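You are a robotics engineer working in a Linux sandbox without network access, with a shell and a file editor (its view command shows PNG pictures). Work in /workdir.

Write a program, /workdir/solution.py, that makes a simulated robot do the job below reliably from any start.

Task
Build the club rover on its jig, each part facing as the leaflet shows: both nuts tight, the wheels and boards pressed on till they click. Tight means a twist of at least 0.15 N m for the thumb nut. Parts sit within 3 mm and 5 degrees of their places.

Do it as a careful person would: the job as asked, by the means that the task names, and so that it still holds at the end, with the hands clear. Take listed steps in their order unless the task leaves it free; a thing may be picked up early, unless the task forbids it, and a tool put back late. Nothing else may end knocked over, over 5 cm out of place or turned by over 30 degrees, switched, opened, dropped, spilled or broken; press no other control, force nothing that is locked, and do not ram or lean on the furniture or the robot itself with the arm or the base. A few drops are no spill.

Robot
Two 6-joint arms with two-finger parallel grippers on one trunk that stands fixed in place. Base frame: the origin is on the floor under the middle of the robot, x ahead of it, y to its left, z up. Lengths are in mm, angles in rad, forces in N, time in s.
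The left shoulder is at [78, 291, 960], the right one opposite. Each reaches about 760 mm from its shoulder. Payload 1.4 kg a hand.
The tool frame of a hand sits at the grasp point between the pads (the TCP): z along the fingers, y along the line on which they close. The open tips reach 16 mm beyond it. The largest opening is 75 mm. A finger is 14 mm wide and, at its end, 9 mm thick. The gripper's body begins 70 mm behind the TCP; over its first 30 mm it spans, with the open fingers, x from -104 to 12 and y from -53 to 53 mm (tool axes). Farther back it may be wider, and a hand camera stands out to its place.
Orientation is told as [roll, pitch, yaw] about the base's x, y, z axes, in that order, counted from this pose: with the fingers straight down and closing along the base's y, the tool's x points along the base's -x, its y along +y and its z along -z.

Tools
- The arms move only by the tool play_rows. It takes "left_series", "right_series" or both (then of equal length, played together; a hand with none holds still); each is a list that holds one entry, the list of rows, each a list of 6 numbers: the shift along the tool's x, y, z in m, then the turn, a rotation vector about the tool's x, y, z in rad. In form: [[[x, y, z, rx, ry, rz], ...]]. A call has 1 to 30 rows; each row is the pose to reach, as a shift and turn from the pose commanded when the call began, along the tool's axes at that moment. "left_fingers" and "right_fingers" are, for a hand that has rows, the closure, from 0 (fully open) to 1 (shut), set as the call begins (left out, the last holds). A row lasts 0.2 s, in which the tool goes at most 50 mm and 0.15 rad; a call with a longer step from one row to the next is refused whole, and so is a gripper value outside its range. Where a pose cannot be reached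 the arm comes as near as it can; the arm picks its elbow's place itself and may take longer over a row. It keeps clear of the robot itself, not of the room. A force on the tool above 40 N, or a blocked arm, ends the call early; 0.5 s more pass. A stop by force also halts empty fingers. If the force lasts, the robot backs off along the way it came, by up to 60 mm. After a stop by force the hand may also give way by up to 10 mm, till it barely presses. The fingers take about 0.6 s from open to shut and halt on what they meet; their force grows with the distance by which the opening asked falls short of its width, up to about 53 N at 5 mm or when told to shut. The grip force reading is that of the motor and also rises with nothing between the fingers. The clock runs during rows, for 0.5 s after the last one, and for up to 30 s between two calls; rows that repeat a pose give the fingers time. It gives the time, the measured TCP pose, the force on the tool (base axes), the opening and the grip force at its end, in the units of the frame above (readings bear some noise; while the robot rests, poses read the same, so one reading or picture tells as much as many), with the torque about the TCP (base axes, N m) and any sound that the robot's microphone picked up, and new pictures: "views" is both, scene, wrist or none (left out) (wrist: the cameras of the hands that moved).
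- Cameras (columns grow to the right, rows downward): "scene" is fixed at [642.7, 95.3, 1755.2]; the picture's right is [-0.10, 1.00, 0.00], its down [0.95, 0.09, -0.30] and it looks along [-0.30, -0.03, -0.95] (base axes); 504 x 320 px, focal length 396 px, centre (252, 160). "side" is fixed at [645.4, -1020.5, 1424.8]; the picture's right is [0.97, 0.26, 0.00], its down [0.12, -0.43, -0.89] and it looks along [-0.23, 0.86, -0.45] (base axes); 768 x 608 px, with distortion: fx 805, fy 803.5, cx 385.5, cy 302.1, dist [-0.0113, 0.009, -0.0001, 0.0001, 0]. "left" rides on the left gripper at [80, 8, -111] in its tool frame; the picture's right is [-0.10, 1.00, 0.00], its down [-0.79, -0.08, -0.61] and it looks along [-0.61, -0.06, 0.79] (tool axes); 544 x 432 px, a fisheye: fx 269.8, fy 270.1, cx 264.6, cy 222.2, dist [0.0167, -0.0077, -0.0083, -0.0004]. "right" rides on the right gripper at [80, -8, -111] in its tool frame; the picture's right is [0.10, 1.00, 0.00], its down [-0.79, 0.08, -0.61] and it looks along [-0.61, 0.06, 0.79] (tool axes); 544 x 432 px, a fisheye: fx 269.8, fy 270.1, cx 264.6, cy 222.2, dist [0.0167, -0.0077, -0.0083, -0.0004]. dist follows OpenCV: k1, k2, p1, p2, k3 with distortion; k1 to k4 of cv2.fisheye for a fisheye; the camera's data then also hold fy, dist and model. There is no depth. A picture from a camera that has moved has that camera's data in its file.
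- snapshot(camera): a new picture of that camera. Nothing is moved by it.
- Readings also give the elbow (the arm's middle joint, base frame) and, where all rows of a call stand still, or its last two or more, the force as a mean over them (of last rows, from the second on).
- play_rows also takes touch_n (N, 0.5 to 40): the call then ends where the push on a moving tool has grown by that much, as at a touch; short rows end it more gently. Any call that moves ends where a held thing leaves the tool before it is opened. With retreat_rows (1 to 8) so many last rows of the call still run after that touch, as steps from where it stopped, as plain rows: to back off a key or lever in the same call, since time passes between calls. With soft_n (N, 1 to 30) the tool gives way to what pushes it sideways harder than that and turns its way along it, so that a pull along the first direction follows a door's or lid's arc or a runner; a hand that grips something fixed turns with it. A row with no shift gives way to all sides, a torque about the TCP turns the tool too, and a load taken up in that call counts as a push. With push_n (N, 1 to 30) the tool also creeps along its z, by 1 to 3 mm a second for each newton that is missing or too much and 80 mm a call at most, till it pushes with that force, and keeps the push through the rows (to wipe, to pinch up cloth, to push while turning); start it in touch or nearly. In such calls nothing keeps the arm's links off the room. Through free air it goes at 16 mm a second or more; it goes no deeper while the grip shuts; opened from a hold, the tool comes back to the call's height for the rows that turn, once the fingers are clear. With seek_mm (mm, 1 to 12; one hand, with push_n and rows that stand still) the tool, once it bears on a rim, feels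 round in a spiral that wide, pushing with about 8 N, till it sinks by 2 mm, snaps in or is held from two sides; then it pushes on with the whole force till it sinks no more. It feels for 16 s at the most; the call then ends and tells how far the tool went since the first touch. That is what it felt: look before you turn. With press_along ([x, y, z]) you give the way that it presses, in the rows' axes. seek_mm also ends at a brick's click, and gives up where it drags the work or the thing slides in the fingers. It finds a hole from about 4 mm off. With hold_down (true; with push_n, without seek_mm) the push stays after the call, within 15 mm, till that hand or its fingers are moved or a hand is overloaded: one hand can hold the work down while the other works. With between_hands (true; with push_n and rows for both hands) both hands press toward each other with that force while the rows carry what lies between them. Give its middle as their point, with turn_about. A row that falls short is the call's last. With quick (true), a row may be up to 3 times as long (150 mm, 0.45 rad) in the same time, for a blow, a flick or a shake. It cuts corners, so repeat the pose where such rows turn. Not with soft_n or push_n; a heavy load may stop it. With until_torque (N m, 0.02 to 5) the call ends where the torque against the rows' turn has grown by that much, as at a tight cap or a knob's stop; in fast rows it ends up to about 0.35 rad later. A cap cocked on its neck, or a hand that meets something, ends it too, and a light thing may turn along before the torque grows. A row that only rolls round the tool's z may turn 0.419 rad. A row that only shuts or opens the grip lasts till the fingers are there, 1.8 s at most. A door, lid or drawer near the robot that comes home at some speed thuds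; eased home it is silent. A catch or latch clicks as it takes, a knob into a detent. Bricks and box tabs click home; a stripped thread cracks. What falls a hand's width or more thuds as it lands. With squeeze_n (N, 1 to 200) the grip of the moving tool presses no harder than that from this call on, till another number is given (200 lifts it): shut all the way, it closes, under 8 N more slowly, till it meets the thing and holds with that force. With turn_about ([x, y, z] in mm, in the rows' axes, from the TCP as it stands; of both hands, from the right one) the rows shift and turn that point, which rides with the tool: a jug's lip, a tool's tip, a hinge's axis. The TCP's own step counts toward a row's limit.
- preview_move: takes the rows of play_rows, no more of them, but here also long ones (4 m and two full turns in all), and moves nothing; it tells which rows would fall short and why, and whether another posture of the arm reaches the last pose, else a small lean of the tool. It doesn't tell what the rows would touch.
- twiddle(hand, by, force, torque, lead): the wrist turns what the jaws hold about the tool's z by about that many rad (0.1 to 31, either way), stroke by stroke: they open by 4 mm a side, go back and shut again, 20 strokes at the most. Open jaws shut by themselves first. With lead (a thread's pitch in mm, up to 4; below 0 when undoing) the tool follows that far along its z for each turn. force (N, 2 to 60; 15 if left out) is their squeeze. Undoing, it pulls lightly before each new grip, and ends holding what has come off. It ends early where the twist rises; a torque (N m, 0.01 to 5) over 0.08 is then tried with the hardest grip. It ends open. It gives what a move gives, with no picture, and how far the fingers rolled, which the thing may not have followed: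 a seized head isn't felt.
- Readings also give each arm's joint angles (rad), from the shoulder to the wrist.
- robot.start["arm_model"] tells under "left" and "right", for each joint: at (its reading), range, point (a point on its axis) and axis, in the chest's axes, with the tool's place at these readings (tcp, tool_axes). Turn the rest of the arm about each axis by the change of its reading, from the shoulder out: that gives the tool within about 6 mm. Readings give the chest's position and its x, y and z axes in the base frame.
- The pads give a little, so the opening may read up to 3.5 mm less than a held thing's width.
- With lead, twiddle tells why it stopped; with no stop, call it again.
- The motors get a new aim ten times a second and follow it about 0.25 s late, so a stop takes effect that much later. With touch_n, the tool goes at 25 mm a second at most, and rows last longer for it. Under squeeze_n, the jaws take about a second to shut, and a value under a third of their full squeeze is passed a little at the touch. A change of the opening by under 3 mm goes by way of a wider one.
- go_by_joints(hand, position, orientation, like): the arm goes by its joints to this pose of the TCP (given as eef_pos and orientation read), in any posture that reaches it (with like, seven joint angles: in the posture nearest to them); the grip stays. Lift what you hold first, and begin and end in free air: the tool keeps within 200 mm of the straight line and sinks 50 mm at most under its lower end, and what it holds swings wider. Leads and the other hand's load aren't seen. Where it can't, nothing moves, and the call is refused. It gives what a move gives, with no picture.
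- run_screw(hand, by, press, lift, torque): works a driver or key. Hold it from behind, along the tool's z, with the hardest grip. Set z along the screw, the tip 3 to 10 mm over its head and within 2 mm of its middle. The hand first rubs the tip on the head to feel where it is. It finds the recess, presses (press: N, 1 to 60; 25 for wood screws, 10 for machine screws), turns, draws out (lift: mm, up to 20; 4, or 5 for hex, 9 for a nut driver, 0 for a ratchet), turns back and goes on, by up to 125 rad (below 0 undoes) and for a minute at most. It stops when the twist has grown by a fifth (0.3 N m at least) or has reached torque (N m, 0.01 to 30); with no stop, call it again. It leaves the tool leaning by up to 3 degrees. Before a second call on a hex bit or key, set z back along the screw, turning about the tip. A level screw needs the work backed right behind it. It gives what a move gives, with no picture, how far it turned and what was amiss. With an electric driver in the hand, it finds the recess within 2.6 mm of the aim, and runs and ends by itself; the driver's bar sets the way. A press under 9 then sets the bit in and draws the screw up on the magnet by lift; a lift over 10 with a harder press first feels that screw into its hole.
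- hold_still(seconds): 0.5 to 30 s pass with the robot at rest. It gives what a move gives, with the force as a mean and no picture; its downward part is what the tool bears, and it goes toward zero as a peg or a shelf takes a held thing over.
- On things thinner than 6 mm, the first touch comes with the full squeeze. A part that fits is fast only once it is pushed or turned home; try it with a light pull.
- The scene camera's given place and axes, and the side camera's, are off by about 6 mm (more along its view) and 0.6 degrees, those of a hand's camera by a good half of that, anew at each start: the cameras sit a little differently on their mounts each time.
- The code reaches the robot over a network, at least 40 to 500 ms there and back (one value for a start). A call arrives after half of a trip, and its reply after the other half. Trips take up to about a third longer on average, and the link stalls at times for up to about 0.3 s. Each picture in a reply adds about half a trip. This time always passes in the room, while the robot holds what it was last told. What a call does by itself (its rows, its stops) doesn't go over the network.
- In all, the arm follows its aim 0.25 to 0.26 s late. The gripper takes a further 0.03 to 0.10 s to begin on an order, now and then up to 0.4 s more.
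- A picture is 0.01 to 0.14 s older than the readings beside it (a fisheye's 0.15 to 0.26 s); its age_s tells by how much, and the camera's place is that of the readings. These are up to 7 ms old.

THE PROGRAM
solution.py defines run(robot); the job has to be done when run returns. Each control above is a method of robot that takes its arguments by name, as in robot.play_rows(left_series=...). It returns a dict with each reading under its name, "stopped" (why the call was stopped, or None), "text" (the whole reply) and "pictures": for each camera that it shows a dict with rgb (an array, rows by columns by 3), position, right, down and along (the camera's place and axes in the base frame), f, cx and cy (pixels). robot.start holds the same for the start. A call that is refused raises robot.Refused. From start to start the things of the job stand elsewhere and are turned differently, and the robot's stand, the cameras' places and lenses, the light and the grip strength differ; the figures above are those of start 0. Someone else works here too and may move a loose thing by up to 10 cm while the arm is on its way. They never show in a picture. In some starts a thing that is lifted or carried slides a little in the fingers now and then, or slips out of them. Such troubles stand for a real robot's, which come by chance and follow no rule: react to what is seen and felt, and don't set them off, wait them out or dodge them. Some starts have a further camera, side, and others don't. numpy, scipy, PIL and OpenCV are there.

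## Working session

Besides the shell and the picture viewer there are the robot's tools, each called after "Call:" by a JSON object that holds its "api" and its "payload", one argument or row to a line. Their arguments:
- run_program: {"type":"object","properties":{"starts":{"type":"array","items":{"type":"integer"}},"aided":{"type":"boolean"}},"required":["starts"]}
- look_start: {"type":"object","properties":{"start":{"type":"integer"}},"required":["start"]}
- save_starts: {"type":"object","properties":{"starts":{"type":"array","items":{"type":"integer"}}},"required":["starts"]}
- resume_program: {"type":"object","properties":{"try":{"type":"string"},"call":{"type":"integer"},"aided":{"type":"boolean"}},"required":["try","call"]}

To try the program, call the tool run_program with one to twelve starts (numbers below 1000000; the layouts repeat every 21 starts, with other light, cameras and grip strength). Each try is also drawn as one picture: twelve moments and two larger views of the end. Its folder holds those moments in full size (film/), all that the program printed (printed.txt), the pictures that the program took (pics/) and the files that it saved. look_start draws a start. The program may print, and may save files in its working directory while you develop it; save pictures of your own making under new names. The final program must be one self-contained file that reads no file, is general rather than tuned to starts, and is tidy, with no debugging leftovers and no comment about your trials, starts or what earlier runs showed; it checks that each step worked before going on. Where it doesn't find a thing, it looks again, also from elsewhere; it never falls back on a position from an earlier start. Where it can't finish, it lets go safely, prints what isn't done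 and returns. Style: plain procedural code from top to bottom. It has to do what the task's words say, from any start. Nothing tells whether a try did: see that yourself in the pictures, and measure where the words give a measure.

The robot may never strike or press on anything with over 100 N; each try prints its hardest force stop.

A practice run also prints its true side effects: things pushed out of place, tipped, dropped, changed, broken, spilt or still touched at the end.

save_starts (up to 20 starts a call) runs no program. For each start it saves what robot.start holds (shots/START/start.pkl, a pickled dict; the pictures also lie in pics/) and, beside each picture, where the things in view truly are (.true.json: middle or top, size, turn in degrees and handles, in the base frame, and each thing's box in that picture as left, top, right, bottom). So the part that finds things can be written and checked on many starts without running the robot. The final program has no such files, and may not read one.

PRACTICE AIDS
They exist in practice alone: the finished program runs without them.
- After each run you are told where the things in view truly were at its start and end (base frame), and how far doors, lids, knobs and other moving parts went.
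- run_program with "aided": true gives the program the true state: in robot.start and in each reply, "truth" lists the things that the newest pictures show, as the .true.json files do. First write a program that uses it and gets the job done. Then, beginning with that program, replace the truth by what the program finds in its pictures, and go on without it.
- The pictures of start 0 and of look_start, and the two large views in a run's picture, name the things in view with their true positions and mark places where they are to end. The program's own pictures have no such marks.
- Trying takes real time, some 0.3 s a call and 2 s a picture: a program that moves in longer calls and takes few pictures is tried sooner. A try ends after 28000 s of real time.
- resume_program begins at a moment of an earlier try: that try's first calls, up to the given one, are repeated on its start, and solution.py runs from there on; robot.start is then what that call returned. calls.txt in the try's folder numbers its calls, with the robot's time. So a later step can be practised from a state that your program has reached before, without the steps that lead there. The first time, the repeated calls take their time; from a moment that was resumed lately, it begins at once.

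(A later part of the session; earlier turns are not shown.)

```bash
cd /workdir/dev/src; cat d_track.py e_calib.py
```

```text
# ---------------------------------------------------------------- fitting a model's edges to pictures

def outline(view, shape, pose, others):
    """The visible edge points with different paints on their sides: indices, pixels, normals and those paints."""
    local = inverse(view.pose) @ pose
    points = carry(local, shape.points)
    pixels, depth = project(view, points), norm(points)
    along = project(view, points + 0.2 * shape.along @ local[:3, :3].T) - pixels
    index = np.flatnonzero(in_picture(view, pixels) & (points[:, 2] > 10) & (norm(along) * depth > 0.05 * view.focal[0]))
    pixels, normals = pixels[index], unit(along[index, ::-1] * (-1, 1))
    met = cast([(shape, pose)] + others, view.pose, rays(view, np.r_[pixels - 0.4 * normals, pixels + 0.4 * normals]))
    reach, paint, thing, piece = [values.reshape(2, -1) for values in met]
    seen = ((thing == 0) & (piece == shape.owner[index])).any(0) & (paint[0] != paint[1])
    seen &= reach.min(0) > depth[index] * (1 - 3 / view.focal[0])
    return index[seen], pixels[seen], normals[seen], paint[:, seen]


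def edge_candidates(view, shape, pose, others, reach):
    """For each outline point, the three best edges of the picture within `reach` pixels across it."""
    index, pixels, normals, paint = outline(view, shape, pose, others + view.near)
    if not len(index):
        return index, pixels, normals, np.zeros((0, 3)), np.zeros((0, 3))
    steps = np.arange(-reach - 2, reach + 2.01, 0.5)
    across, along = pixels[:, None] + steps[:, None] * normals[:, None], normals[:, None, ::-1] * (1, -1)
    colour = sum(sample(view.image, across + side * along) for side in (-1, 0, 1)) / 3
    slope, tones = norm(colour[:, 2:] - colour[:, :-2])[:, 2:-2], tone(colour)
    first, second = paint[:, :, None]
    change = tones[:, 6:] - tones[:, :-6]
    agrees = np.where((first < 0) | (second < 0), 0.7, (unit(change) * unit(TONES[second] - TONES[first])).sum(-1))
    power = np.clip(agrees, 0, 1) * np.minimum(norm(change) / 1.5, 1)
    power *= np.sqrt(likeness(tones[:, :-6], first) * likeness(tones[:, 6:], second))
    before, here, after = slope[:, :-2], slope[:, 1:-1], slope[:, 2:]
    power = power[:, 1:-1] * ((here > before) & (here >= after) & (here > 2.5))
    offset = steps[4:-4] + 0.25 * (before - after) / np.minimum(before + after - 2 * here, -1e-6)
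    best = np.argsort(-power, 1)[:, :3]
    return index, pixels, normals, np.take_along_axis(offset, best, 1), np.take_along_axis(power, best, 1)


def pull_of_edges(at, offsets, power, sigma):
    """How far each outline point should move, and how sure that is."""
    weight = power * np.exp(-0.5 * np.minimum(((offsets - at[:, None]) / sigma) ** 2, 50))
    total = weight.sum(1)
    return (weight * (offsets - at[:, None])).sum(1) / (total + 1e-9), total / (total + 0.15)


def fit_edges(shape, pose, views, others, spread, reaches, pivot=EYE, prior=None):
    """Refines a pose. `spread` is the doubt about the prior, as a step of the frame `pivot` of the model.

    Gives the pose, the share of the outline that was found, its number of points and the pose's information.
    """
    prior = pose if prior is None else prior
    belief = np.linalg.inv(spread if np.ndim(spread) == 2 else np.diag(np.square(spread, dtype=float)))
    sizes = np.array([0.1, 0.1, 0.1, 0.001, 0.001, 0.001])
    nudges = np.array([EYE] + [pivot @ from_step(step) @ inverse(pivot) for step in np.diag(sizes)])
    for reach in reaches:
        found = [edge_candidates(view, shape, pose, others, reach) for view in views]
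        for sigma in np.geomspace(max(0.6 * reach, 0.8), max(0.12 * reach, 0.6), 6):
            information, pull = belief.copy(), -belief @ to_step(inverse(prior @ pivot) @ pose @ pivot)
            sure = count = 0
            for view, (index, pixels, normals, offsets, power) in zip(views, found):
                moved = project(view, carry(inverse(view.pose) @ pose @ nudges, shape.points[index]))
                at = ((moved - pixels) * normals).sum(-1)
                slopes = (at[1:] - at[0]) / sizes[:, None]
                wanted, weight = pull_of_edges(at[0], offsets, power, sigma)
                sure, count = sure + weight.sum(), count + len(weight)
                weighted = slopes * weight / (1.5 * sigma) ** 2
                information += weighted @ slopes.T
                pull += weighted @ wanted
            pose = pose @ pivot @ from_step(np.linalg.solve(information, pull)) @ inverse(pivot)
    return Record(pose=pose, score=sure / max(count, 1), count=count, information=information)


# ---------------------------------------------------------------- where the hands truly are
#
# The readings miss the true pose by degrees. For each arm a Kalman filter learns the errors from the poses at which
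# its camera sees the bench: stand (6), joint zeros (6), sag (3), camera mount (6) and a local remainder (6).

STAND, ZEROS, SAG, MOUNT, LOCAL = slice(0, 6), slice(6, 12), slice(12, 15), slice(15, 21), slice(21, 27)
LOCAL_DOUBT = np.array([0.8] * 3 + [0.0025] * 3)
FIRST_DOUBT = np.r_[12, 12, 4, 0.01, 0.015, 0.02, [0.035] * 6, [0.015] * 3, [2.5] * 3, [0.006] * 3, LOCAL_DOUBT]
SIGHT_DOUBT = np.array([0.15] * 3 + [0.0006] * 3)


def stand_pose(job, arm, errors):
    foot = shift(ARM_FOOT[arm.hand])
    return inverse(job.jig) @ foot @ from_step(errors[STAND]) @ inverse(foot)


def joint_errors(q, errors):
    upper, fore = np.sin(q[..., 1]), np.sin(q[..., 1] + q[..., 2] - 0.24)
    hand = np.sin(q[..., 1:4].sum(-1))
    sag = np.zeros(q.shape)
    sag[..., 1:4] = np.stack([0.6 * upper + 0.4 * fore, fore + 0.5 * hand, hand], -1) * errors[SAG]
    return errors[ZEROS] + sag


def true_tool(job, arm, q, errors=None):
    """Where the tool is when the joints read q."""
    errors = arm.errors if errors is None else errors
    return stand_pose(job, arm, errors) @ tool_pose(arm.hand, q + joint_errors(q, errors)) @ from_step(errors[LOCAL])


def solve(job, arm, tools):
    """The joint readings at which the tool truly is at these poses, and the room left to the limits."""
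    wanted = inverse(stand_pose(job, arm, arm.errors)) @ tools @ inverse(from_step(arm.errors[LOCAL]))
    true_q, room = joint_angles(arm.hand, wanted)
    q = true_q - joint_errors(true_q - joint_errors(true_q, arm.errors), arm.errors)
    return q, np.minimum(room, joint_angles(arm.hand, tool_pose(arm.hand, q))[1] - (q[..., 2] < 0.3))


def mount_pose(arm, errors=None):
    return arm.mount @ from_step((arm.errors if errors is None else errors)[MOUNT])


def expected_camera(job, arm):
    """The camera's pose by the filter, and how each error would move it."""
    def camera(errors):
        return true_tool(job, arm, arm.q, errors) @ mount_pose(arm, errors)
    sizes = FIRST_DOUBT / 100
    pose = camera(arm.errors)
    return pose, (to_step(inverse(pose) @ np.array([camera(arm.errors + step) for step in np.diag(sizes)])) / sizes[:, None]).T


def learn(arm, slopes, surprise, noise):
    gain = arm.doubt @ slopes.T @ np.linalg.inv(slopes @ arm.doubt @ slopes.T + noise)
    arm.errors = arm.errors + gain @ surprise
    arm.doubt = arm.doubt - gain @ slopes @ arm.doubt


def forget_locally(arm):
    """The local remainder fades as the arm moves on."""
    keep = np.ones(len(FIRST_DOUBT))
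    keep[LOCAL] = 0.9 * np.exp(-norm(arm.q - arm.q_seen) / 0.4)
    arm.errors, arm.q_seen = arm.errors * keep, arm.q
    arm.doubt = arm.doubt * np.outer(keep, keep) + np.diag((1.00002 - keep ** 2) * FIRST_DOUBT ** 2)


def painted_points(view, scene, pitch):
    """Points of the first model of a scene as a grid of pixels sees them, with their paints and pixels."""
    pixels = pixel_grid(view, pitch)
    ways = rays(view, pixels)
    depth, paint, thing, _ = cast(scene + view.near, view.pose, ways)
    seen = thing == 0
    return carry(view.pose, ways[seen] * depth[seen, None]), paint[seen], pixels[seen]


def colour_match(view, points, paint, poses):
    """How well painted points match the picture at each pose of a stack."""
    pixels = project(view, carry(inverse(view.pose) @ poses, points))
    return np.where(in_picture(view, pixels), likeness(tone(sample(view.image, pixels)), paint), 0.4).mean(-1)


def balance_colours(view, scene):
    """Evens out the camera's exposure and cast by the green mat, or by whatever else is known."""
    _, paint, pixels = painted_points(view, scene, 9)
    seen = view.rgb[pixels[:, 1], pixels[:, 0]] + 1.0
    ratio = COLOURS[paint] / seen
    on_mat = (paint == PAINT_INDEX["mat"]) & (seen[:, 1] > 1.1 * seen[:, 0]) & (seen[:, 1] > seen[:, 2])
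    if on_mat.sum() > 30:
        set_gain(view, np.median(ratio[on_mat], 0))
    elif len(ratio) > 30:
        set_gain(view, view.gain * np.median(ratio[:, 1]) / view.gain[1])


def find_jig(picture):
    """The jig's pose in the base frame from the fixed camera overhead, and how well it matches."""
    view = new_view(picture, camera_pose(picture))
    set_gain(view, 125 / view.rgb.mean((0, 1)) ** 0.5 / view.rgb.mean() ** 0.5)
    floor = np.mgrid[-420:421:28, -200:201:20].reshape(2, -1).T
    floor = np.r_[floor, np.mgrid[-50:51:12, -80:81:14].reshape(2, -1).T, np.mgrid[225:300:14, -70:91:20].reshape(2, -1).T]
    ways = np.c_[floor, np.full(len(floor), -5000)]
    depth, paint, _, _ = cast([(SETTING, EYE)], shift(0, 0, MAT + 5000), unit(ways))
    points = unit(ways) * depth[:, None] + (0, 0, MAT + 5000)
    best, spans = np.array([480.0, 30, -np.pi / 2]), np.array([160, 260, 1.3])
    for counts in ((9, 14, 19), (7, 7, 7), (7, 7, 7)):
        tried = best + np.stack(np.meshgrid(*[np.linspace(-1, 1, n) for n in counts]), -1).reshape(-1, 3) * spans
        poses = turn(2, tried[:, 2])
        poses[:, :2, 3] = tried[:, :2]
        chosen = colour_match(view, points, paint, poses).argmax()
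        best, spans, jig = tried[chosen], 2.4 * spans / np.array(counts), poses[chosen]
        balance_colours(view, [(SETTING, jig)])
    found = fit_edges(SETTING, jig, [view], [], (15, 15, 0.01, 1e-5, 1e-5, 0.05), (6, 3, 2))
    return found.pose, found.score


def aim_roughly(view, doubt):
    """Turns a view's camera to where the bench's colours match best."""
    for span in (3 * doubt, 0.8 * doubt):
        points, paint, _ = painted_points(view, [(SETTING, EYE)], 14)
        if len(points) < 30:
            return
        turns = np.tile(EYE, (7 ** 3, 1, 1))
        turns[:, :3, :3] = Rotation.from_rotvec(np.mgrid[-1:1:7j, -1:1:7j, -1:1:7j].reshape(3, -1).T * span).as_matrix()
        match = colour_match(view, points, paint, view.pose @ inverse(turns) @ inverse(view.pose))
        place_view(view, view.pose @ turns[match.argmax()])
        balance_colours(view, [(SETTING, EYE)])


def place_view(view, pose):
    """Moves a view's camera, and with it the gripper in front of it."""
    view.near = [(shape, pose @ inverse(view.pose) @ at) for shape, at in view.near]
    view.pose = pose


def known_parts(job, but=None):
    return [(part.kind.shape, part.pose) for part in job.parts if part.pose is not None and part is not but]


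def hand_view(job, arm, picture):
    """Places a hand camera's picture by the bench in it, and lets the arm's filter learn from that."""
    forget_locally(arm)
    expected, slopes = expected_camera(job, arm)
    doubt = slopes @ arm.doubt @ slopes.T
    view = new_view(picture, expected)
    tool = expected @ inverse(mount_pose(arm))
    view.hand, view.near = arm.hand, [(PALM, tool), (model(finger_solids(arm.gap), 20), tool)]
    set_gain(view, arm.gain)
    others = known_parts(job)
    balance_colours(view, [(SETTING, EYE)] + others)
    angle = np.sqrt(np.diag(doubt)[3:].max() + np.diag(doubt)[:3].max() / 250 ** 2)
    if angle > 0.015:
        aim_roughly(view, min(angle, 0.05))
    reaches = (10, 5, 2) if angle > 0.008 else (5, 2)
    found = fit_edges(SETTING, EYE, [view], others, 4 * doubt, reaches, expected, view.pose @ inverse(expected))
    view.score = found.score
    view.sure = found.score > 0.25 and found.score * found.count > 40
    if view.sure:
        seen = found.information - np.linalg.inv(4 * doubt) + np.diag([1e-4] * 3 + [1.0] * 3)
        step = to_step(inverse(expected) @ inverse(found.pose) @ view.pose)
        learn(arm, slopes, np.linalg.solve(seen, found.information @ step), 12 * np.linalg.inv(seen) + np.diag(SIGHT_DOUBT ** 2))
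        arm.gain = view.gain
    place_view(view, true_tool(job, arm, arm.q) @ mount_pose(arm))
    return view


def calibrate_mount(arm, views):
    """Learns how the camera sits on the gripper from the open fingers in its pictures."""
    seen = [Record(**{**vars(view), "pose": mount_pose(arm), "near": [(PALM, EYE)]}) for view in views]
    found = fit_edges(model(finger_solids(arm.gap), 1.5), EYE, seen, [], np.diag(FIRST_DOUBT[MOUNT] ** 2), (12, 6, 3, 2), seen[0].pose)
    if found.score > 0.3:
        step = to_step(inverse(seen[0].pose) @ inverse(found.pose) @ seen[0].pose)
        noise = np.linalg.inv(found.information) * len(views) + np.diag(SIGHT_DOUBT ** 2)
        learn(arm, np.eye(len(FIRST_DOUBT))[MOUNT], step, noise)
    return found.score > 0.3


def new_arm(reply, hand):
    read = read_pose(reply, hand)
    q = joint_angles(hand, read)[0]
    return Record(hand=hand, aim=read, lost=True, q=q, q_seen=q, gap=reply[hand + "_finger_gap"], held=None, grip=None,
                  errors=np.zeros(len(FIRST_DOUBT)), doubt=np.diag(FIRST_DOUBT ** 2), gain=np.ones(3),
                  mount=inverse(read) @ camera_pose(reply["pictures"][hand]))
```

```bash
cd /workdir/dev/src; cat g_clear.py h_move.py i_find.py
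```

```text
# ---------------------------------------------------------------- keeping clear

MAP_CORNER, MAP_SIZE = np.array([-700, -620]), (1400, 1100)
ROBOT_PLATE = model([box("grey", (-200, 180), 930, (800, 858))] + [
    rod("grey", 2, ARM_FOOT[hand][:2], (858, 130), (1010, 130), sides=8) for hand in HANDS], 50)
OBSTACLES = model([box("paper", 500, (184 + 6 * n, 400), (TABLE, TABLE + 12 * n + 6)) for n in range(23)] + [
    box("black", (400, 640), (75, 500), (TABLE, 800)), box("black", (-520, -385), (85, 300), (TABLE, 753))], 50)


def height_map(job, without=()):
    """Heights of all that stands on the bench, a cell a millimetre: with a small margin and with a wider one."""
    things = [(SETTING, EYE), (OBSTACLES, EYE), (ROBOT_PLATE, inverse(job.jig))]
    things += [(part.kind.shape, part.pose) for part in job.parts if part.pose is not None and not any(part is p for p in without)]
    tops = [carry(pose, solid.corners) for shape, pose in things for solid in shape.solids]
    heights = np.full(MAP_SIZE[::-1], TABLE, np.float32)
    for corners in sorted(tops, key=lambda corners: corners[:, 2].max()):
        outline_ = cv2.convexHull(np.round(corners[:, :2] - MAP_CORNER).astype(np.int32))
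        cv2.fillConvexPoly(heights, outline_, float(max(TABLE, corners[:, 2].max())))
    return [cv2.dilate(heights, np.ones((size, size))) for size in (1, 7, 25)]


def clearance(heights, poses, points):
    """Least height above the map of points that ride on each pose."""
    places = carry(poses.astype(np.float32), points.astype(np.float32))
    cells = np.clip((places[..., :2] - MAP_CORNER + 0.5).astype(np.int32), 0, np.array(MAP_SIZE) - 1)
    return (places[..., 2] - heights[cells[..., 1], cells[..., 0]]).min(-1)


def opening_for(width):
    return min(75.0, width + 14)


def reach_cost(job, arm, tools):
    q, room = solve(job, arm, tools)
    return np.where(room > 0.035, 0.06 / np.maximum(room, 0.01), np.inf)


def grasp_costs(job, arm, kind, pose, maps, slack, lift):
    """The cost of each grasp on a part at this pose (infinite: it can't be had), and the best tool pose for each.

    The fingers need `slack` of room on each side, and the hand must also reach the pose shifted by `lift`.
    """
    if kind.grasps is None:
        kind.grasps = grasps_of(kind.shape, kind.pinches)
    grasps = kind.grasps
    tools = pose @ kind.turns[:, None] @ grasps.poses
    cost = np.where(tools[..., 2, 2] < -0.45, grasps.costs + 1 + tools[..., 2, 2], np.inf)
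    for change in (lambda t: t, lambda t: shift(lift) @ t, lambda t: t @ shift(0, 0, -STANDOFF)):
        left = np.isfinite(cost)
        cost[left] += reach_cost(job, arm, change(tools[left])) / 3
    for width in np.unique(grasps.widths):
        gap = min(75, width + 2 * slack)
        for points, tight, wide, need in ((body_points(gap), 1, 2, 3), (np.r_[pad_points(gap, 6), pad_points(width, 0)[:60]], 0, 1, 1)):
            left = np.isfinite(cost) & (grasps.widths == width)
            if left.any():
                cost[left] += np.where(clearance(maps[tight], tools[left], points) > need, 0, np.inf)
                left &= np.isfinite(cost)
                cost[left] += np.clip(1 - clearance(maps[wide], tools[left], points) / (4 * need), 0, 1) * 0.7
    best = cost.argmin(0)
    return cost.min(0), tools[best, np.arange(len(best))]


STANDOFF = 35.0


# ---------------------------------------------------------------- moving

STIFFNESS = np.array([80, 80, 80, 10, 10, 10]) * 1000.0
REST = {"left": np.array([0.9, -0.15, 1.45, 1.25, 0, 0]), "right": np.array([-0.9, -0.15, 1.45, 1.25, 0, 0])}


def take_readings(job, reply):
    for arm in job.arms.values():
        arm.q = joint_angles(arm.hand, read_pose(reply, arm.hand))[0]
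        arm.gap = reply[arm.hand + "_finger_gap"]
        if arm.held is not None:
            arm.held.pose = actual(job, arm) @ arm.grip


def actual(job, arm):
    return true_tool(job, arm, arm.q)


def commanded(job, arm):
    return true_tool(job, arm, joint_angles(arm.hand, arm.aim)[0])


def play(job, arm, path, gap=None, **options):
    """Plays rows of joint angles, and opens or shuts the fingers to `gap` as they begin. Gives the last reply."""
    aims = tool_pose(arm.hand, np.array(path))
    if gap is not None:
        options[arm.hand + "_fingers"] = float(np.clip(1 - gap / 75, 0, 1))
    for first in range(0, len(aims), 30):
        batch = aims[first:first + 30]
        rows = to_step(inverse(arm.aim) @ batch) * (0.001, 0.001, 0.001, 1, 1, 1)
        reply = job.robot.play_rows(**{arm.hand + "_series": [rows.tolist()]}, **options)
        take_readings(job, reply)
        arm.aim = batch[-1]
        short = [f"{key}: {value}" for key, value in reply.items() if "out of reach" in key]
        if reply["stopped"] or short or "push_n" in options:
            arm.aim, arm.lost = read_pose(reply, arm.hand), True
        if short or (reply["stopped"] and not options.keys() & {"touch_n", "seek_mm", "until_torque"}):
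            raise Trouble(f"the {arm.hand} arm was stopped: {reply['stopped'] or short[0]}")
    return reply


def regain_aim(job, arm):
    """After a stop the commanded pose is known only roughly: command the present pose anew."""
    if arm.lost:
        aim = tool_pose(arm.hand, np.clip(arm.q, JOINT_LOW + 0.02, JOINT_HIGH - 0.02))
        angles = Rotation.from_matrix(aim[:3, :3] @ FINGERS_DOWN).as_euler("xyz")
        try:
            take_readings(job, job.robot.go_by_joints(hand=arm.hand, position=aim[:3, 3].tolist(), orientation=angles.tolist()))
            arm.aim, arm.lost = aim, False
        except job.robot.Refused:
            pass


def timed(hand, path, pace):
    """Rows along a finely spaced path of joint angles: `pace` mm a row at most, easing in and out."""
    tools = tool_pose(hand, path)
    far, angle = apart(tools[:-1], tools[1:])
    run = np.r_[0, np.cumsum(np.maximum(far / pace, angle / min(8, pace / 3)) + 1e-9)]
    count = int(run[-1] + 1) + (run[-1] > 1.5)
    steps = np.ones(count)
    steps[[0, -1]] = 0.5
    at = np.cumsum(steps) / steps.sum() * run[-1]
    return np.stack([np.interp(at, run, angles) for angles in path.T], 1)


def between(start, end, count):
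    """Poses on the straight way from one to another, both included."""
    step = to_step(inverse(start) @ end)
    poses = np.tile(EYE, (count, 1, 1))
    shares = np.linspace(0, 1, count)[:, None]
    poses[:, :3, :3], poses[:, :3, 3] = Rotation.from_rotvec(shares * step[3:]).as_matrix(), shares * step[:3]
    return start @ poses


def follow(job, arm, tools, pace=20.0, hold=0, gap=None, **options):
    """Commands the tool along true poses."""
    path, room = solve(job, arm, np.array(tools))
    if room[1:].min() < 0.002:
        raise Trouble(f"a pose is out of the {arm.hand} arm's reach")
    rows = timed(arm.hand, np.r_[[joint_angles(arm.hand, arm.aim)[0]], path[1:]], pace)
    return play(job, arm, np.r_[rows, [rows[-1]] * hold] if hold else rows, gap, **options)


def glide(job, arm, goal, pace=20.0, hold=0, gap=None, **options):
    return follow(job, arm, between(commanded(job, arm), goal, 12), pace, hold, gap, **options)


def stay(job, arm, rows, gap=None, **options):
    return play(job, arm, [joint_angles(arm.hand, arm.aim)[0]] * rows, gap, **options)


def settle(job, arm, goal, within, tries=5, spot=EYE):
    """Corrects the command until a spot on the tool is truly within so many mm (along each axis) of its goal."""
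    for attempt in range(tries + 1):
        here = actual(job, arm)
        miss = (goal @ spot - here @ spot)[:3, 3]
        if (np.abs(miss) <= within).all() and apart(here, goal)[1] < 1:
            return True
        if attempt == tries or apart(commanded(job, arm), here)[0] > 12:
            return False
        glide(job, arm, commanded(job, arm) @ from_step(0.85 * to_step(inverse(here) @ goal)), 10)


def arm_spheres(job, arm, q):
    """Middles (one set for each row of q) and radii of spheres that cover an arm."""
    upper, fore, wrist, flange, tool = link_poses(arm.hand, q + joint_errors(q, arm.errors))
    hand = [(x, y, -75, 36) for x in (-80, -45, -10) for y in (-36, 0, 36)] + [(80, 0, -120, 26), (42, 0, -120, 22), (-44, 0, -125, 52)]
    hand += [(x, side * (arm.gap / 2 + 4), z, r) for side in SIDES for x, z, r in ((0, 9, 8), (-4, -3, 11), (-11, -18, 17), (-26, -36, 28))]
    groups = ((upper, [(0, 0, z, 45) for z in (70, 140, 200, 264)]), (fore, [(x, 0, 58, 42) for x in (50, 115, 180, 245)]),
              (wrist, [(0, 0, 74, 48)]), (tool, hand))
    middles = np.concatenate([carry(stand_pose(job, arm, arm.errors) @ link, np.array(balls)[:, :3]) for link, balls in groups], -2)
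    return middles, np.concatenate([np.array(balls)[:, 3] for _, balls in groups])


def arms_apart(job, arm, q, other_q):
    """Least distance between an arm at each row of q and the other arm at any row of other_q."""
    mine, radii = arm_spheres(job, arm, np.atleast_2d(q))
    theirs, their_radii = arm_spheres(job, job.arms[OTHER[arm.hand]], np.atleast_2d(other_q))
    return np.min([(norm(mine[:, :, None] - one) - radii[:, None] - their_radii).min((1, 2)) for one in theirs], 0)


def hand_points(arm):
    points = [pad_points(arm.gap, 9)[::3], body_points(arm.gap)]
    return np.concatenate(points + ([carry(arm.grip, arm.held.kind.shape.corners)] if arm.held is not None else []))


def route(job, arm, goal_q):
    """A clear path of joint angles to the goal, or None."""
    other, start_q = job.arms[OTHER[arm.hand]], joint_angles(arm.hand, arm.aim)[0]
    maps, points = height_map(job, [arm.held, other.held]), hand_points(arm)
    ends = true_tool(job, arm, np.array([start_q, goal_q]))
    for rise in (0, 25, 50, 90, 140, None):
        raised, room = solve(job, arm, shift(0, 0, rise or 0) @ ends)
        lifted = np.array([start_q, goal_q]) - np.array([0, 1, 0, 0, 0, 0]) * (140 if rise is None else rise) / 400
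        raised = np.where(room[:, None] > 0.03, raised, lifted)
        tucked = [np.r_[q[0], REST[arm.hand][1:]] for q in raised] if rise is None else []
        stops = [start_q, raised[0]] + tucked + [raised[1], goal_q]
        path = np.concatenate([np.linspace(a, b, int(np.abs(a - b).max() / 0.025) + 2) for a, b in zip(stops, stops[1:])])
        tools = true_tool(job, arm, path)
        from_ends = np.minimum(*[far + 2 * angle for far, angle in (apart(end, tools) for end in ends)])
        clear = np.where(from_ends > 45, clearance(maps[2], tools, points) > 12, clearance(maps[0], tools, points) > np.minimum(
            from_ends / 4, 3) + min(clearance(maps[0], ends, points).min(), 0) - 1)
        if clear.all() and (arms_apart(job, arm, path, other.q) > np.minimum(from_ends / 3 - 8, 20)).all():
            return path
    return None


def travel(job, arm, goal_q, gap=None):
    """Goes round obstacles to these joint angles; the other arm makes way if it must."""
    regain_aim(job, arm)
    other = job.arms[OTHER[arm.hand]]
    path = route(job, arm, goal_q) if arms_apart(job, arm, goal_q, other.q)[0] > 15 or other.held is not None else None
    if path is None and other.held is None and norm(other.q - REST[other.hand]) > 0.1 and goal_q is not REST[arm.hand]:
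        travel(job, other, REST[other.hand])
        path = route(job, arm, goal_q)
    if path is None:
        raise Trouble(f"the {arm.hand} arm finds no clear way")
    rows = timed(arm.hand, path, 44)
    play(job, arm, np.r_[rows, rows[-1:]], gap)


def travel_to(job, arm, goal, gap=None):
    q, room = solve(job, arm, goal)
    if room < 0.005:
        raise Trouble(f"a pose is out of the {arm.hand} arm's reach")
    travel(job, arm, q, gap)


def look(job, arm):
    picture = job.robot.snapshot(camera=arm.hand)["pictures"][arm.hand]
    arm.q = joint_angles(arm.hand, camera_pose(picture) @ inverse(arm.mount))[0]
    if arm.held is not None:
        arm.held.pose = actual(job, arm) @ arm.grip
    view = hand_view(job, arm, picture)
    if arm.held is not None:
        arm.held.pose = actual(job, arm) @ arm.grip
    return view


def viewpoints(job, arm, target, distances):
    """Joint angles at which the hand's camera sees a point from clear air, with the lines of sight."""
    headings, tilts, fars, rises = [a.ravel() for a in np.meshgrid(np.arange(0, 360, 15), (-20, -5, 10, 25, 40), distances, (0.1, 0.35))]
    tools = turn(2, np.radians(headings)) @ turn(1, -np.radians(tilts)) @ pose_of(FINGERS_DOWN, (0, 0, 0))
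    cameras = tools @ mount_pose(arm)
    sights = (cameras @ turn(0, rises))[:, :3, 2]
    tools[:, :3, 3] = target - sights * fars[:, None] - cameras[:, :3, 3]
    q, room = solve(job, arm, tools)
    good = room > 0.08
    good[good] = clearance(height_map(job, [arm.held])[2], tools[good], hand_points(arm)) > 20
    return q[good], sights[good], fars[good]


def force_offset(job, arm, q, point, force):
    """How far the joints' command must lead for the soft joints to press with a force at a point."""
    tool = true_tool(job, arm, q)
    moved = true_tool(job, arm, q + 1e-4 * np.eye(6)) @ inverse(tool)
    return (carry(moved, point[None])[:, 0] - point) @ force / 1e-4 / STIFFNESS


def start_job(robot):
    job = Record(robot=robot, parts=new_parts(), arms={hand: new_arm(robot.start, hand) for hand in HANDS})
    job.jig, _ = find_jig(robot.start["pictures"]["scene"])
    return job


# ---------------------------------------------------------------- finding the parts

def surroundings(job, part):
    return [(SETTING, EYE)] + known_parts(job, part)


def hands_seen_from(job, view):
    """The view, with the other gripper among the things that may hide something."""
    other = job.arms[OTHER[view.hand]]
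    tool = actual(job, other)
    view.near = view.near[:2] + [(PALM, tool), (model(finger_solids(other.gap), 20), tool)]
    return view


def refit(job, part, views, doubt=(3, 3, 3, 0.08, 0.08, 0.08), reaches=(8, 4, 2)):
    return fit_edges(part.kind.shape, part.pose, views, surroundings(job, part), doubt, reaches, shift(part.kind.middle))


def refit_held(job, arm, views, reaches=(8, 4, 2)):
    """Fits the held part, which can hardly move but along the pads."""
    part = arm.held
    tool = actual(job, arm)
    found = fit_edges(part.kind.shape, tool @ arm.grip, views, surroundings(job, part), (1.5, 0.6, 1.5, 0.015, 0.06, 0.015), reaches,
                      inverse(arm.grip))
    return found
```

```bash
cd /workdir/dev; cat dv.py ex.py build.py t_reach.py; cat ../solution.py
```

```text
# dev helpers on top of lib
from lib import *
import pickle, sys
from vw import sheet, lab, up, load
from tab import things, frame
np.set_printoptions(precision=2,suppress=True,linewidth=170)
def board(s):
    o,a,R=frame(things(s%21)); a=np.round(a/(np.pi/4))*np.pi/4
    return shift(np.round(o))@turn(2,a)
def truth(s,name):
    B=board(s); out=[]
    for t in things(s):
        if t['name']==name: out.append((carry(inverse(B),np.array(t['centre'],float)),np.radians(t['yaw'])-np.arctan2(B[1,0],B[0,0]),t['tilt']))
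    return sorted(out,key=lambda o:o[0][0])
def crop(v,p,r,k=400,scene=(),only=None,gain=1.15):
    P=carry(inverse(v.pose),np.asarray(p,float)); D=norm(P); d=P/D; x=unit(np.cross(d,v.pose[2,:3])); y=np.cross(d,x)
    g=np.linspace(-r,r,k); X,Y=np.meshgrid(g,g); u=project(v,P+X[...,None]*x+Y[...,None]*y).astype(np.float32)
    im=np.clip(cv2.remap(v.rgb,u,None,cv2.INTER_CUBIC)*v.gain*gain,0,255).astype(np.uint8); scene=list(scene)
    for j,(S,T) in enumerate(scene):
        if only is not None and j not in only: continue
        R=rays(v,outline(v,S,T,scene[:j]+scene[j+1:]+v.near)[1]); R=R[R@d>.2]; R=R*(D/(R@d))[:,None]
        for a,b in zip(R@x,R@y): cv2.circle(im,(int((a+r)/(2*r)*(k-1)*8),int((b+r)/(2*r)*(k-1)*8)),7,(255,0,255),-1,cv2.LINE_AA,3)
    return im
def full(v,scene=(),k=1,only=None):
    im=np.clip(v.rgb*v.gain,0,255).astype(np.uint8); im=up(im,k); scene=list(scene)
    for j,(S,T) in enumerate(scene):
        if only is not None and j not in only: continue
        for u in outline(v,S,T,scene[:j]+scene[j+1:]+v.near)[1]: cv2.circle(im,tuple(np.round(((u+.5)*k-.5)*8).astype(int)),5,(255,0,255),-1,cv2.LINE_AA,3)
    return im[::-1,::-1].copy() if v.fisheye else im
def refine(build,par,free,obs,reaches=(4,3,2,2),spread=(3,3,3,.03,.03,.03),step=1.5,psig=2.):
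    """obs: Record(view,T,g,others)"""
    par=dict(par); p0=np.array([par[k] for k in free]); h=np.array([.1,.1,.1,.001,.001,.001]); steps=[from_step(e) for e in np.diag(h)]
    groups=sorted({o.g for o in obs}); nf=len(free); B=lambda p:build(Record(**p))
    for reach in reaches:
        S=model(B(par),step); seen=[edge_candidates(o.view,S,o.T,o.others,reach) for o in obs]
        dS=[(model(B({**par,k:par[k]+.05}),step,S.counts).points-S.points)/.05 for k in free]; pts=S.points.copy()
        for sigma in np.geomspace(reach*0.6,0.5,5):
            N=nf+6*len(groups); H=np.diag(np.r_[np.full(nf,1/psig**2),np.tile(1/np.array(spread)**2,len(groups))]); b=np.zeros(N); b[:nf]=(p0-[par[k] for k in free])/psig**2; rs=[];ws=[]
            for o,(i,u,n,pos,power) in zip(obs,seen):
                v=o.view; A=inverse(v.pose)@o.T; X=pts[i]; u0=project(v,carry(A,X)); g=groups.index(o.g)
                J=np.stack([((project(v,carry(A,X+d[i]*.05))-u0)*n).sum(1)/.05 for d in dS]+[((project(v,carry(A@e,X))-u0)*n).sum(1)/hh for e,hh in zip(steps,h)],1)
                r,w=pull_of_edges(((u0-u)*n).sum(1),pos,power,sigma); rs.append(r);ws.append(w); w=w/sigma**2; ix=np.r_[np.arange(nf),nf+6*g+np.arange(6)]
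                H[np.ix_(ix,ix)]+=J.T@(J*w[:,None]); b[ix]+=J.T@(w*r)
            x=np.linalg.solve(H,b)
            for k,d,e in zip(free,dS,x): par[k]+=e; pts+=d*e
            for o in obs: g=groups.index(o.g); o.T=o.T@from_step(x[nf+6*g:nf+6*g+6])
    sd=np.sqrt(np.diag(np.linalg.inv(H))); rs,ws=np.concatenate(rs),np.concatenate(ws)
    print('rms',np.sqrt((ws*rs**2).sum()/ws.sum()).round(2),'inl',ws.mean().round(2),', '.join(f'{k}={par[k]:.1f}'+(f'(±{s:.1f})' if s>.25 else '') for k,s in zip(free,sd)))
    return par
def colours(obs,S):
    acc={}; names=list(PAINTS)
    for o in obs:
        v=o.view; c=project(v,carry(inverse(v.pose)@o.T,S.corners)); lo,hi=np.maximum(c.min(0),0).astype(int),np.minimum(c.max(0),[543,431]).astype(int)
        if (hi<=lo+2).any(): continue
        U=np.stack(np.meshgrid(np.arange(lo[0],hi[0]),np.arange(lo[1],hi[1])),-1)
        _,paint,thing,_=cast([(S,o.T)]+o.others+v.near,v.pose,rays(v,U.reshape(-1,2))); paint=np.where((thing==0)&in_picture(v,U.reshape(-1,2)),paint,-1).reshape(U.shape[:2]).astype(np.float32)
        ok=(cv2.erode(paint,np.ones((3,3)))==cv2.dilate(paint,np.ones((3,3))))
        for p in np.unique(paint[ok]):
            if p>=0: acc.setdefault(names[int(p)],[]).append(v.image[lo[1]:hi[1],lo[0]:hi[0]][ok&(paint==p)])
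    for k,a in acc.items():
        a=np.concatenate(a); t=tone(a); print(k,len(a),np.median(a,0).round().astype(int),'sd',(1.48*np.median(abs(t-np.median(t,0)),0)).round(1),end='; ')
    print()
def oldviews():
    V=pickle.load(open('/workdir/dev/V.pkl','rb')); out={}
    for run,vs in V.items():
        for (i,h),p in vs.items():
            v=new_view(p,shift(0,0,-1)@p['pose']); set_gain(v,p['gain']*[82/80,118/120,1.01]); v.hand=h; v.gap=p['gap']; v.score=p['score']; out[run[:3]+run[9:],i,h[0]]=v
    return out
def newviews(f='V2.pkl'):
    V=pickle.load(open('/workdir/dev/'+f,'rb'))
    for v in V.values(): set_gain(v,v.gain)
    return {k:v for k,v in V.items() if v.sure}
# experiment helpers: truth-aided starts and logging
from dv import *
import lib, time
class Spy:
    def __init__(s,r): s.r=r; s.start=r.start; s.Refused=r.Refused; s.last=r.start; s.n=0; s.loud=True
    def __getattr__(s,name):
        def f(**k):
            rep=getattr(s.r,name)(**k); s.n+=1
            if name!='snapshot':
                s.last=rep
                extra=[l for l in rep['text'].split('\n') if l and not l.startswith(('left_','right_','chest','time','left joints','right joints','truth'))]
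                if extra and s.loud: print('   >>',s.n,extra)
            return rep
        return f
VIEWS=[]
_hv=lib.hand_view
def hv(job,arm,p):
    v=_hv(job,arm,p); v.tool=actual(job,arm); v.gap=arm.gap; v.q=arm.q; v.call=job.robot.n; v.parts=[(p.name,p.pose) for p in job.parts]; VIEWS.append(v); return v
lib.hand_view=hv
def save():
    out=[]
    for v in VIEWS: out.append(Record(**{**vars(v),'image':None}))
    pickle.dump(out,open('views.pkl','wb'))
def loadviews(run):
    V=pickle.load(open(f'/workdir/runs/{run}/views.pkl','rb'))
    for v in V: set_gain(v,v.gain)
    return V
def survey0(job):
    out=[]
    for arm in job.arms.values(): travel(job,arm,REST[arm.hand])
    for arm,k in zip(job.arms.values(),(-1,1)):
        vs=[]
        for tg in((k*60,0,760),(k*170,-60,760),(k*280,20,760)):
            q,sg,far=viewpoints(job,arm,np.array(tg,float),(260,300,340,400))
            travel(job,arm,q[(far/200+sg[:,2]+.3*norm(q-arm.q)).argmin()]); vs.append(look(job,arm))
        print(arm.hand,[round(v.score,2) for v in vs],calibrate_mount(arm,vs),arm.errors[MOUNT][:3]); out+=vs
        travel(job,arm,REST[arm.hand])
    return out
NAMES={'battery holder':'battery holder','motor':'gear motor','clamp':'motor clamp','thumb nut':'thumb nut','wheel':'drive wheel','controller':'controller board','line sensor':'line sensor','sonar':'sonar module'}
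def aided(job,s,views):
    X=lambda a:turn(0,np.radians(a))
    for p in job.parts:
        c,a,t=truth(s,NAMES[p.kind.name])[max(p.side,0)]; R=pose_of(p.home[:3,:3],(0,0,0))
        if p.kind in(MOTOR,WHEEL,CLAMP): tries=[R]
        else: tries=[turn(2,a+k*np.pi/2)@Q for k in range(4 if p.kind is not NUT else 1) for Q in([EYE] if t<3 else [X(t),X(-t),turn(1,np.radians(t)),turn(1,-np.radians(t))])]
        f=max((fit_edges(p.kind.shape,shift(c)@Q@shift(-p.kind.middle),views,[(SETTING,EYE)],(3,3,3,.1,.1,.1),(5,2),shift(p.kind.middle)) for Q in tries),key=lambda f:f.score)
        p.pose=f.pose; print(p.name,round(f.score,2),(carry(f.pose,p.kind.middle)-c).round(1),end='; ')
    print()
def rel(T,H):
    d=to_step(inverse(shift(H[:3,3]))@T@inverse(pose_of(H[:3,:3],(0,0,0)))); return np.r_[d[:3],np.degrees(d[3:])].round(1)
def wrench(job,arm):
    r=job.robot.last; R=job.jig[:3,:3].T; return np.r_[R@np.array(r.get(arm.hand+'_mean force',r[arm.hand+'_wrist_force'])),R@np.array(r[arm.hand+'_wrist_torque'])]
import glob
open('/workdir/dev/lib.py','w').write(''.join(open(f).read() for f in sorted(glob.glob('/workdir/dev/src/*.py'))))
from dv import *
from mont import load as ld
import time
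def fake(s):
    d=ld(s); return Record(parts=new_parts(),jig=board(s),arms={h:new_arm(d,h) for h in HANDS})
def show(T,kind): 
    z=T[:3,2]; return f"c{'XYZ'[abs(T[:3,1]).argmax()]} t{np.degrees(np.arccos(-z[2])):.0f}@{np.degrees(np.arctan2(z[1],z[0])):.0f}"
if __name__=='__main__':
  for s in(0,1,11,3,4,5,9,12,14,15,19):
    job=fake(s); t=time.time(); out=[]
    for p in job.parts:
        maps=height_map(job); o=p.name[:9]
        for h,arm in job.arms.items():
            c,T=grasp_costs(job,arm,p.kind,p.home,maps,2,-p.way*(p.stroke+15)); i=c.argmin()
            if np.isfinite(c[i]): o+=f" {h[0].upper()}{c[i]:.1f} {show(T[i],p.kind)}"
        out.append(o); p.pose=p.home
    print(s,round(time.time()-t,1),' | '.join(out))
  print([len(p.kind.grasps.poses) for p in job.parts])
import sys; sys.path.insert(0,'/workdir/dev')
from ex import *
def run(robot):
  try:
    job=start_job(Spy(robot)); vs=survey0(job); aided(job,11,vs); print('t',job.robot.last['time_s'])
    arm=job.arms['right']; spot=np.array([110.,-125,MAT])
    for head,tilt,gap in((90,0,20),(90,20,20),(90,40,20),(90,-20,20),(90,52,20)):
        T=pointing(spot+(0,0,22),head,tilt); travel_to(job,arm,T,gap); v=look(job,arm); out=[]
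        for k in range(7):
            glide(job,arm,shift(0,0,-3)@commanded(job,arm),10); a=actual(job,arm); out.append(round(a[2,3]-MAT,1))
        v=look(job,arm); a=actual(job,arm)
        print(tilt,round(v.score,2),out,round(a[2,3]-MAT,1),'tilt',np.degrees(np.arcsin(a[1,2])).round(1),'roll',np.degrees(np.arcsin(a[2,1])).round(1),'cam',(v.pose[2,3]-MAT).round(1),wrench(job,arm))
        glide(job,arm,shift(0,0,45)@commanded(job,arm))
    # finger thickness against the wooden block's side (x=215.9)
    for z in(10,):
        T=pointing((195,-40,MAT+16+z),90,10); T=T@shift(0,0,0); travel_to(job,arm,shift(0,0,30)@T,10); glide(job,arm,T); v=look(job,arm); out=[]
        for k in range(9):
            glide(job,arm,shift(2.5,0,0)@commanded(job,arm),10); a=actual(job,arm); out.append((215.9-a[0,3]-arm.gap/2).round(1))
        v=look(job,arm); a=actual(job,arm); print('side',out,215.9-a[0,3]-arm.gap/2,a[2,3]-765.5)
        glide(job,arm,shift(-20,0,0)@commanded(job,arm));glide(job,arm,shift(0,0,45)@commanded(job,arm))
    T=pointing((260,-98,MAT+24),90,0); travel_to(job,arm,shift(0,0,30)@T,10); glide(job,arm,T); v=look(job,arm); out=[]
    for k in range(9):
        glide(job,arm,shift(0,2,0)@commanded(job,arm),10); a=actual(job,arm); out.append((-79.6-a[1,3]).round(1))
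    v=look(job,arm); a=actual(job,arm); print('front',out,-79.6-a[1,3],a[2,3]-765.5)
  finally: save()
```

View /workdir/start0/pics/000_side.png

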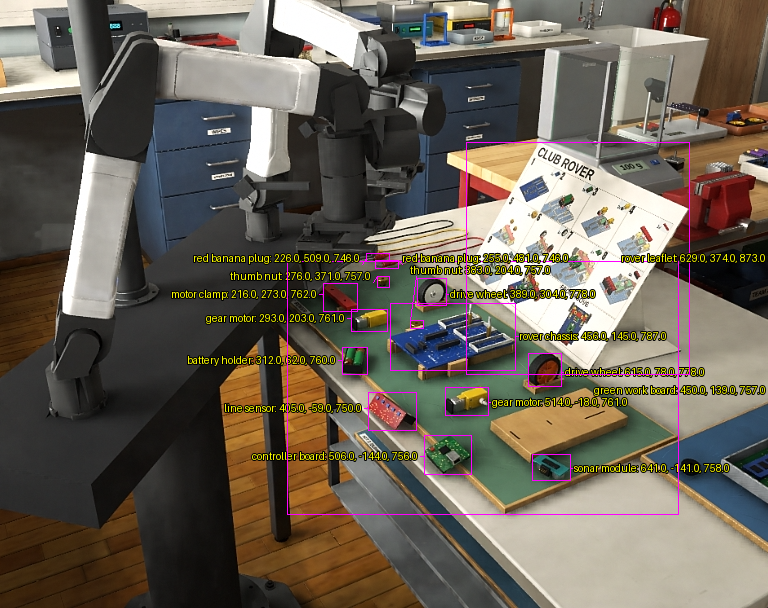

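```bash
cd /workdir; ls runs runs/011_start11 runs/011_start11/film pics v; cat dev/vw.py dev/tab.py dev/mont.py; cat shots/11/pics/*scene*.true.json | head -c 3000
```

```text
pics:

runs:
003_start11
004_start11
005_start19
006_start2
006_start8
007_start11
008_start13
009_start11
010_start0
010_start15
010_start3
010_start5
011_start11

runs/011_start11:
calls.txt
film
film.png
pics
printed.txt
solution.py
views.pkl

runs/011_start11/film:
00_0s.png
01_13s.png
02_27s.png
03_33s.png
04_46s.png
05_57s.png
06_68s.png
07_79s.png
08_91s.png
09_97s.png
10_109s.png
11_117s.png

v:
a.png
b.png
m0.png
m1.png
side0.png
import pickle, numpy as np, cv2, sys
from PIL import Image
def load(run): return pickle.load(open(f'/workdir/runs/{run}/log.pkl','rb'))
def sheet(ims,cols,name):
    h=max(i.shape[0] for i in ims); w=max(i.shape[1] for i in ims)
    rows=(len(ims)+cols-1)//cols; S=np.zeros((rows*h,cols*w,3),np.uint8)
    for k,i in enumerate(ims): S[k//cols*h:k//cols*h+i.shape[0],k%cols*w:k%cols*w+i.shape[1]]=i
    Image.fromarray(S).save(f'/workdir/v/{name}.png')
def lab(im,t):
    im=np.ascontiguousarray(im); cv2.putText(im,str(t),(3,16),0,0.55,(0,0,0),3); cv2.putText(im,str(t),(3,16),0,0.55,(255,255,0),1); return im
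def up(im,k): return cv2.resize(im,None,fx=k,fy=k,interpolation=cv2.INTER_CUBIC)
def pic(r): return r['pictures'][r['hand']] if r.get('hand') in r['pictures'] else list(r['pictures'].values())[0]
if __name__=='__main__':
    L=load(sys.argv[1]); idx=eval(sys.argv[2]); k=float(sys.argv[3]); cols=int(sys.argv[4])
    sl=eval('np.s_['+sys.argv[5]+']') if len(sys.argv)>5 else np.s_[:,:]
    sheet([lab(up(pic(L[i])['rgb'][sl][::-1,::-1].copy(),k),i) for i in idx if L[i]['pictures']],cols,'a')
import json, numpy as np, glob, pickle
def things(s):
    out={}
    for f in glob.glob(f'/workdir/shots/{s}/pics/*.true.json'):
        for t in json.load(open(f))['things']:
            out[(t['name'],tuple(t['centre']))]=t
    return list(out.values())
def frame(T):
    w=[np.array(t['centre']) for t in T if t['name']=='drive wheel']
    w.sort(key=lambda p:-p[1])
    ex=w[1]-w[0]; a=np.arctan2(ex[1],ex[0])
    R=np.array([[np.cos(a),-np.sin(a),0],[np.sin(a),np.cos(a),0],[0,0,1]])
    o=(w[0]+w[1])/2-R@[0,65,0]; o[2]=0
    return o,a,R
if __name__=='__main__':
    rows={}
    for s in range(23):
        T=things(s)
        o,a,R=frame(T)
        d=pickle.load(open(f'/workdir/shots/{s}/start.pkl','rb'))
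        print(s,o.round(),round(np.degrees(a),1),'L',np.round(d['left_eef_pos']),'R',np.round(d['right_eef_pos']), 'shoulders',(R.T@(np.array([60,300,0])-o)).round()[:2],(R.T@(np.array([60,-300,0])-o)).round()[:2])
        for t in T:
            p=R.T@(np.array(t['centre'])-o)
            rows.setdefault(t['name'],[]).append((s,np.round(p).astype(int).tolist(),int(round((t['yaw']-np.degrees(a)+180)%360-180)),t['tilt'],t['size']))
    for n,r in rows.items():
        print(n,r[0][4])
        if 'banana' in n: continue
        if n in('drive wheel','knurled nut','green work board','rover chassis'): r=r[:8]
        print('  '+'; '.join(f"{x[0]}:{x[1][0]},{x[1][1]},{x[1][2]} y{x[2]} t{x[3]}" for x in r))
import pickle, numpy as np, cv2, sys
from PIL import Image
def load(s): return pickle.load(open(f'/workdir/shots/{s}/start.pkl','rb'))
if __name__=='__main__':
    ims=[]
    for s in range(21):
        d=load(s); im=d['pictures']['scene']['rgb'].copy()
        cv2.putText(im,str(s),(5,25),0,0.9,(255,255,0),2); ims.append(im)
        print(s,[ (k,v['rgb'].shape) for k,v in d['pictures'].items()])
    ims=[cv2.resize(i,(504,320)) for i in ims]
    Image.fromarray(np.vstack([np.hstack(ims[i:i+3]) for i in range(0,12,3)])).save('/workdir/v/m0.png')
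    Image.fromarray(np.vstack([np.hstack(ims[i:i+3]) for i in range(12,21,3)])).save('/workdir/v/m1.png')
    d=load(0); im=d['pictures']['side']['rgb']
    Image.fromarray(cv2.resize(im[130:530,280:700],None,fx=3,fy=3,interpolation=cv2.INTER_CUBIC)).save('/workdir/v/side0.png')
{"time_s": 0.0, "things": [{"name": "battery holder", "centre": [544.0, 262.0, 760.0], "size": [32.0, 58.0, 20.0], "yaw": 85.0, "tilt": 0, "foot_top_z": [750.0, 769.0], "box": [102, 120, 119, 144]}, {"name": "gear motor", "centre": [451.0, 136.0, 761.0], "size": [22.0, 65.0, 33.0], "yaw": 85.0, "tilt": 90, "foot_top_z": [750.0, 772.0], "box": [151, 154, 165, 180]}, {"name": "gear motor", "centre": [450.0, -177.0, 761.0], "size": [22.0, 65.0, 33.0], "yaw": 95.0, "tilt": 90, "foot_top_z": [750.0, 772.0], "box": [273, 154, 286, 180]}, {"name": "motor clamp", "centre": [446.0, 240.0, 762.0], "size": [108.0, 22.0, 8.0], "yaw": -90.0, "tilt": 0, "foot_top_z": [758.0, 766.0], "box": [94, 164, 138, 173]}, {"name": "thumb nut", "centre": [395.0, 314.0, 757.0], "size": [23.0, 23.0, 14.0], "yaw": 9.0, "tilt": 0, "foot_top_z": [750.0, 764.0], "box": [81, 184, 90, 193]}, {"name": "thumb nut", "centre": [390.0, 72.0, 757.0], "size": [23.0, 23.0, 14.0], "yaw": 83.0, "tilt": 0, "foot_top_z": [750.0, 764.0], "box": [177, 186, 186, 195]}, {"name": "drive wheel", "centre": [590.0, 140.0, 778.0], "size": [56.0, 56.0, 16.0], "yaw": 180.0, "tilt": 90, "foot_top_z": [749.0, 807.0], "box": [152, 102, 162, 124]}, {"name": "drive wheel", "centre": [590.0, -180.0, 778.0], "size": [56.0, 56.0, 16.0], "yaw": 0.0, "tilt": 90, "foot_top_z": [749.0, 807.0], "box": [277, 102, 285, 124]}, {"name": "controller board", "centre": [537.0, -370.0, 762.0], "size": [44.0, 52.0, 24.0], "yaw": 54.0, "tilt": 0, "foot_top_z": [750.0, 774.0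], "box": [342, 122, 366, 146]}, {"name": "line sensor", "centre": [345.0, -249.0, 752.0], "size": [76.0, 29.0, 25.0], "yaw": -97.0, "tilt": 0, "foot_top_z": [740.0, 765.0], "box": [293, 200, 325, 216]}, {"name": "sonar module", "centre": [421.0, -313.0, 758.0], "size": [45.0, 16.0, 31.0], "yaw": 86.0, "tilt": 90, "foot_top_z": [750.0, 765.0], "box": [325, 172, 343, 183]}, {"name": "knurled nut", "centre": [619.0, -445.0, 757.0], "size": [25.0, 25.0, 14.0], "yaw": 180.0, "tilt": 0, "foot_top_z": [750.0, 764.0], "box": [375, 100, 385, 110]}, {"name": "yellow banana plug", "centre": [620.0, 464.0, 746.0], "size": [12.0, 12.0, 54.0], "yaw": 91.0, "tilt": 90, "foot_top_z": [740.0, 752.0], "box": [36, 96, 42, 116]}, {"name": "yellow banana plug", "centre": [620.0, 424.0, 746.0], "size": [12.0, 12.0, 54.0], "yaw": -95.0, "tilt": 90, "foot_top_z": [740.0, 752.0], "box": [51, 96, 57, 116]}, {"name": "black banana plug", "centre": [620.0, 488.0, 746.0], "size": [12.0, 12.0, 54.0], "yaw": 112.0, "tilt": 90, "foot_top_z": [740.0, 752.0], "box": [26, 96, 33, 116]}, {"name": "red banana plug", "centre": [620.0, 400.0, 746.0], "size": [12.0, 12.0, 54.0], "yaw": 117.0, "tilt": 90, "foot_top_z": [740.0, 752.0], "box": [60, 96, 65, 116]}]}
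```

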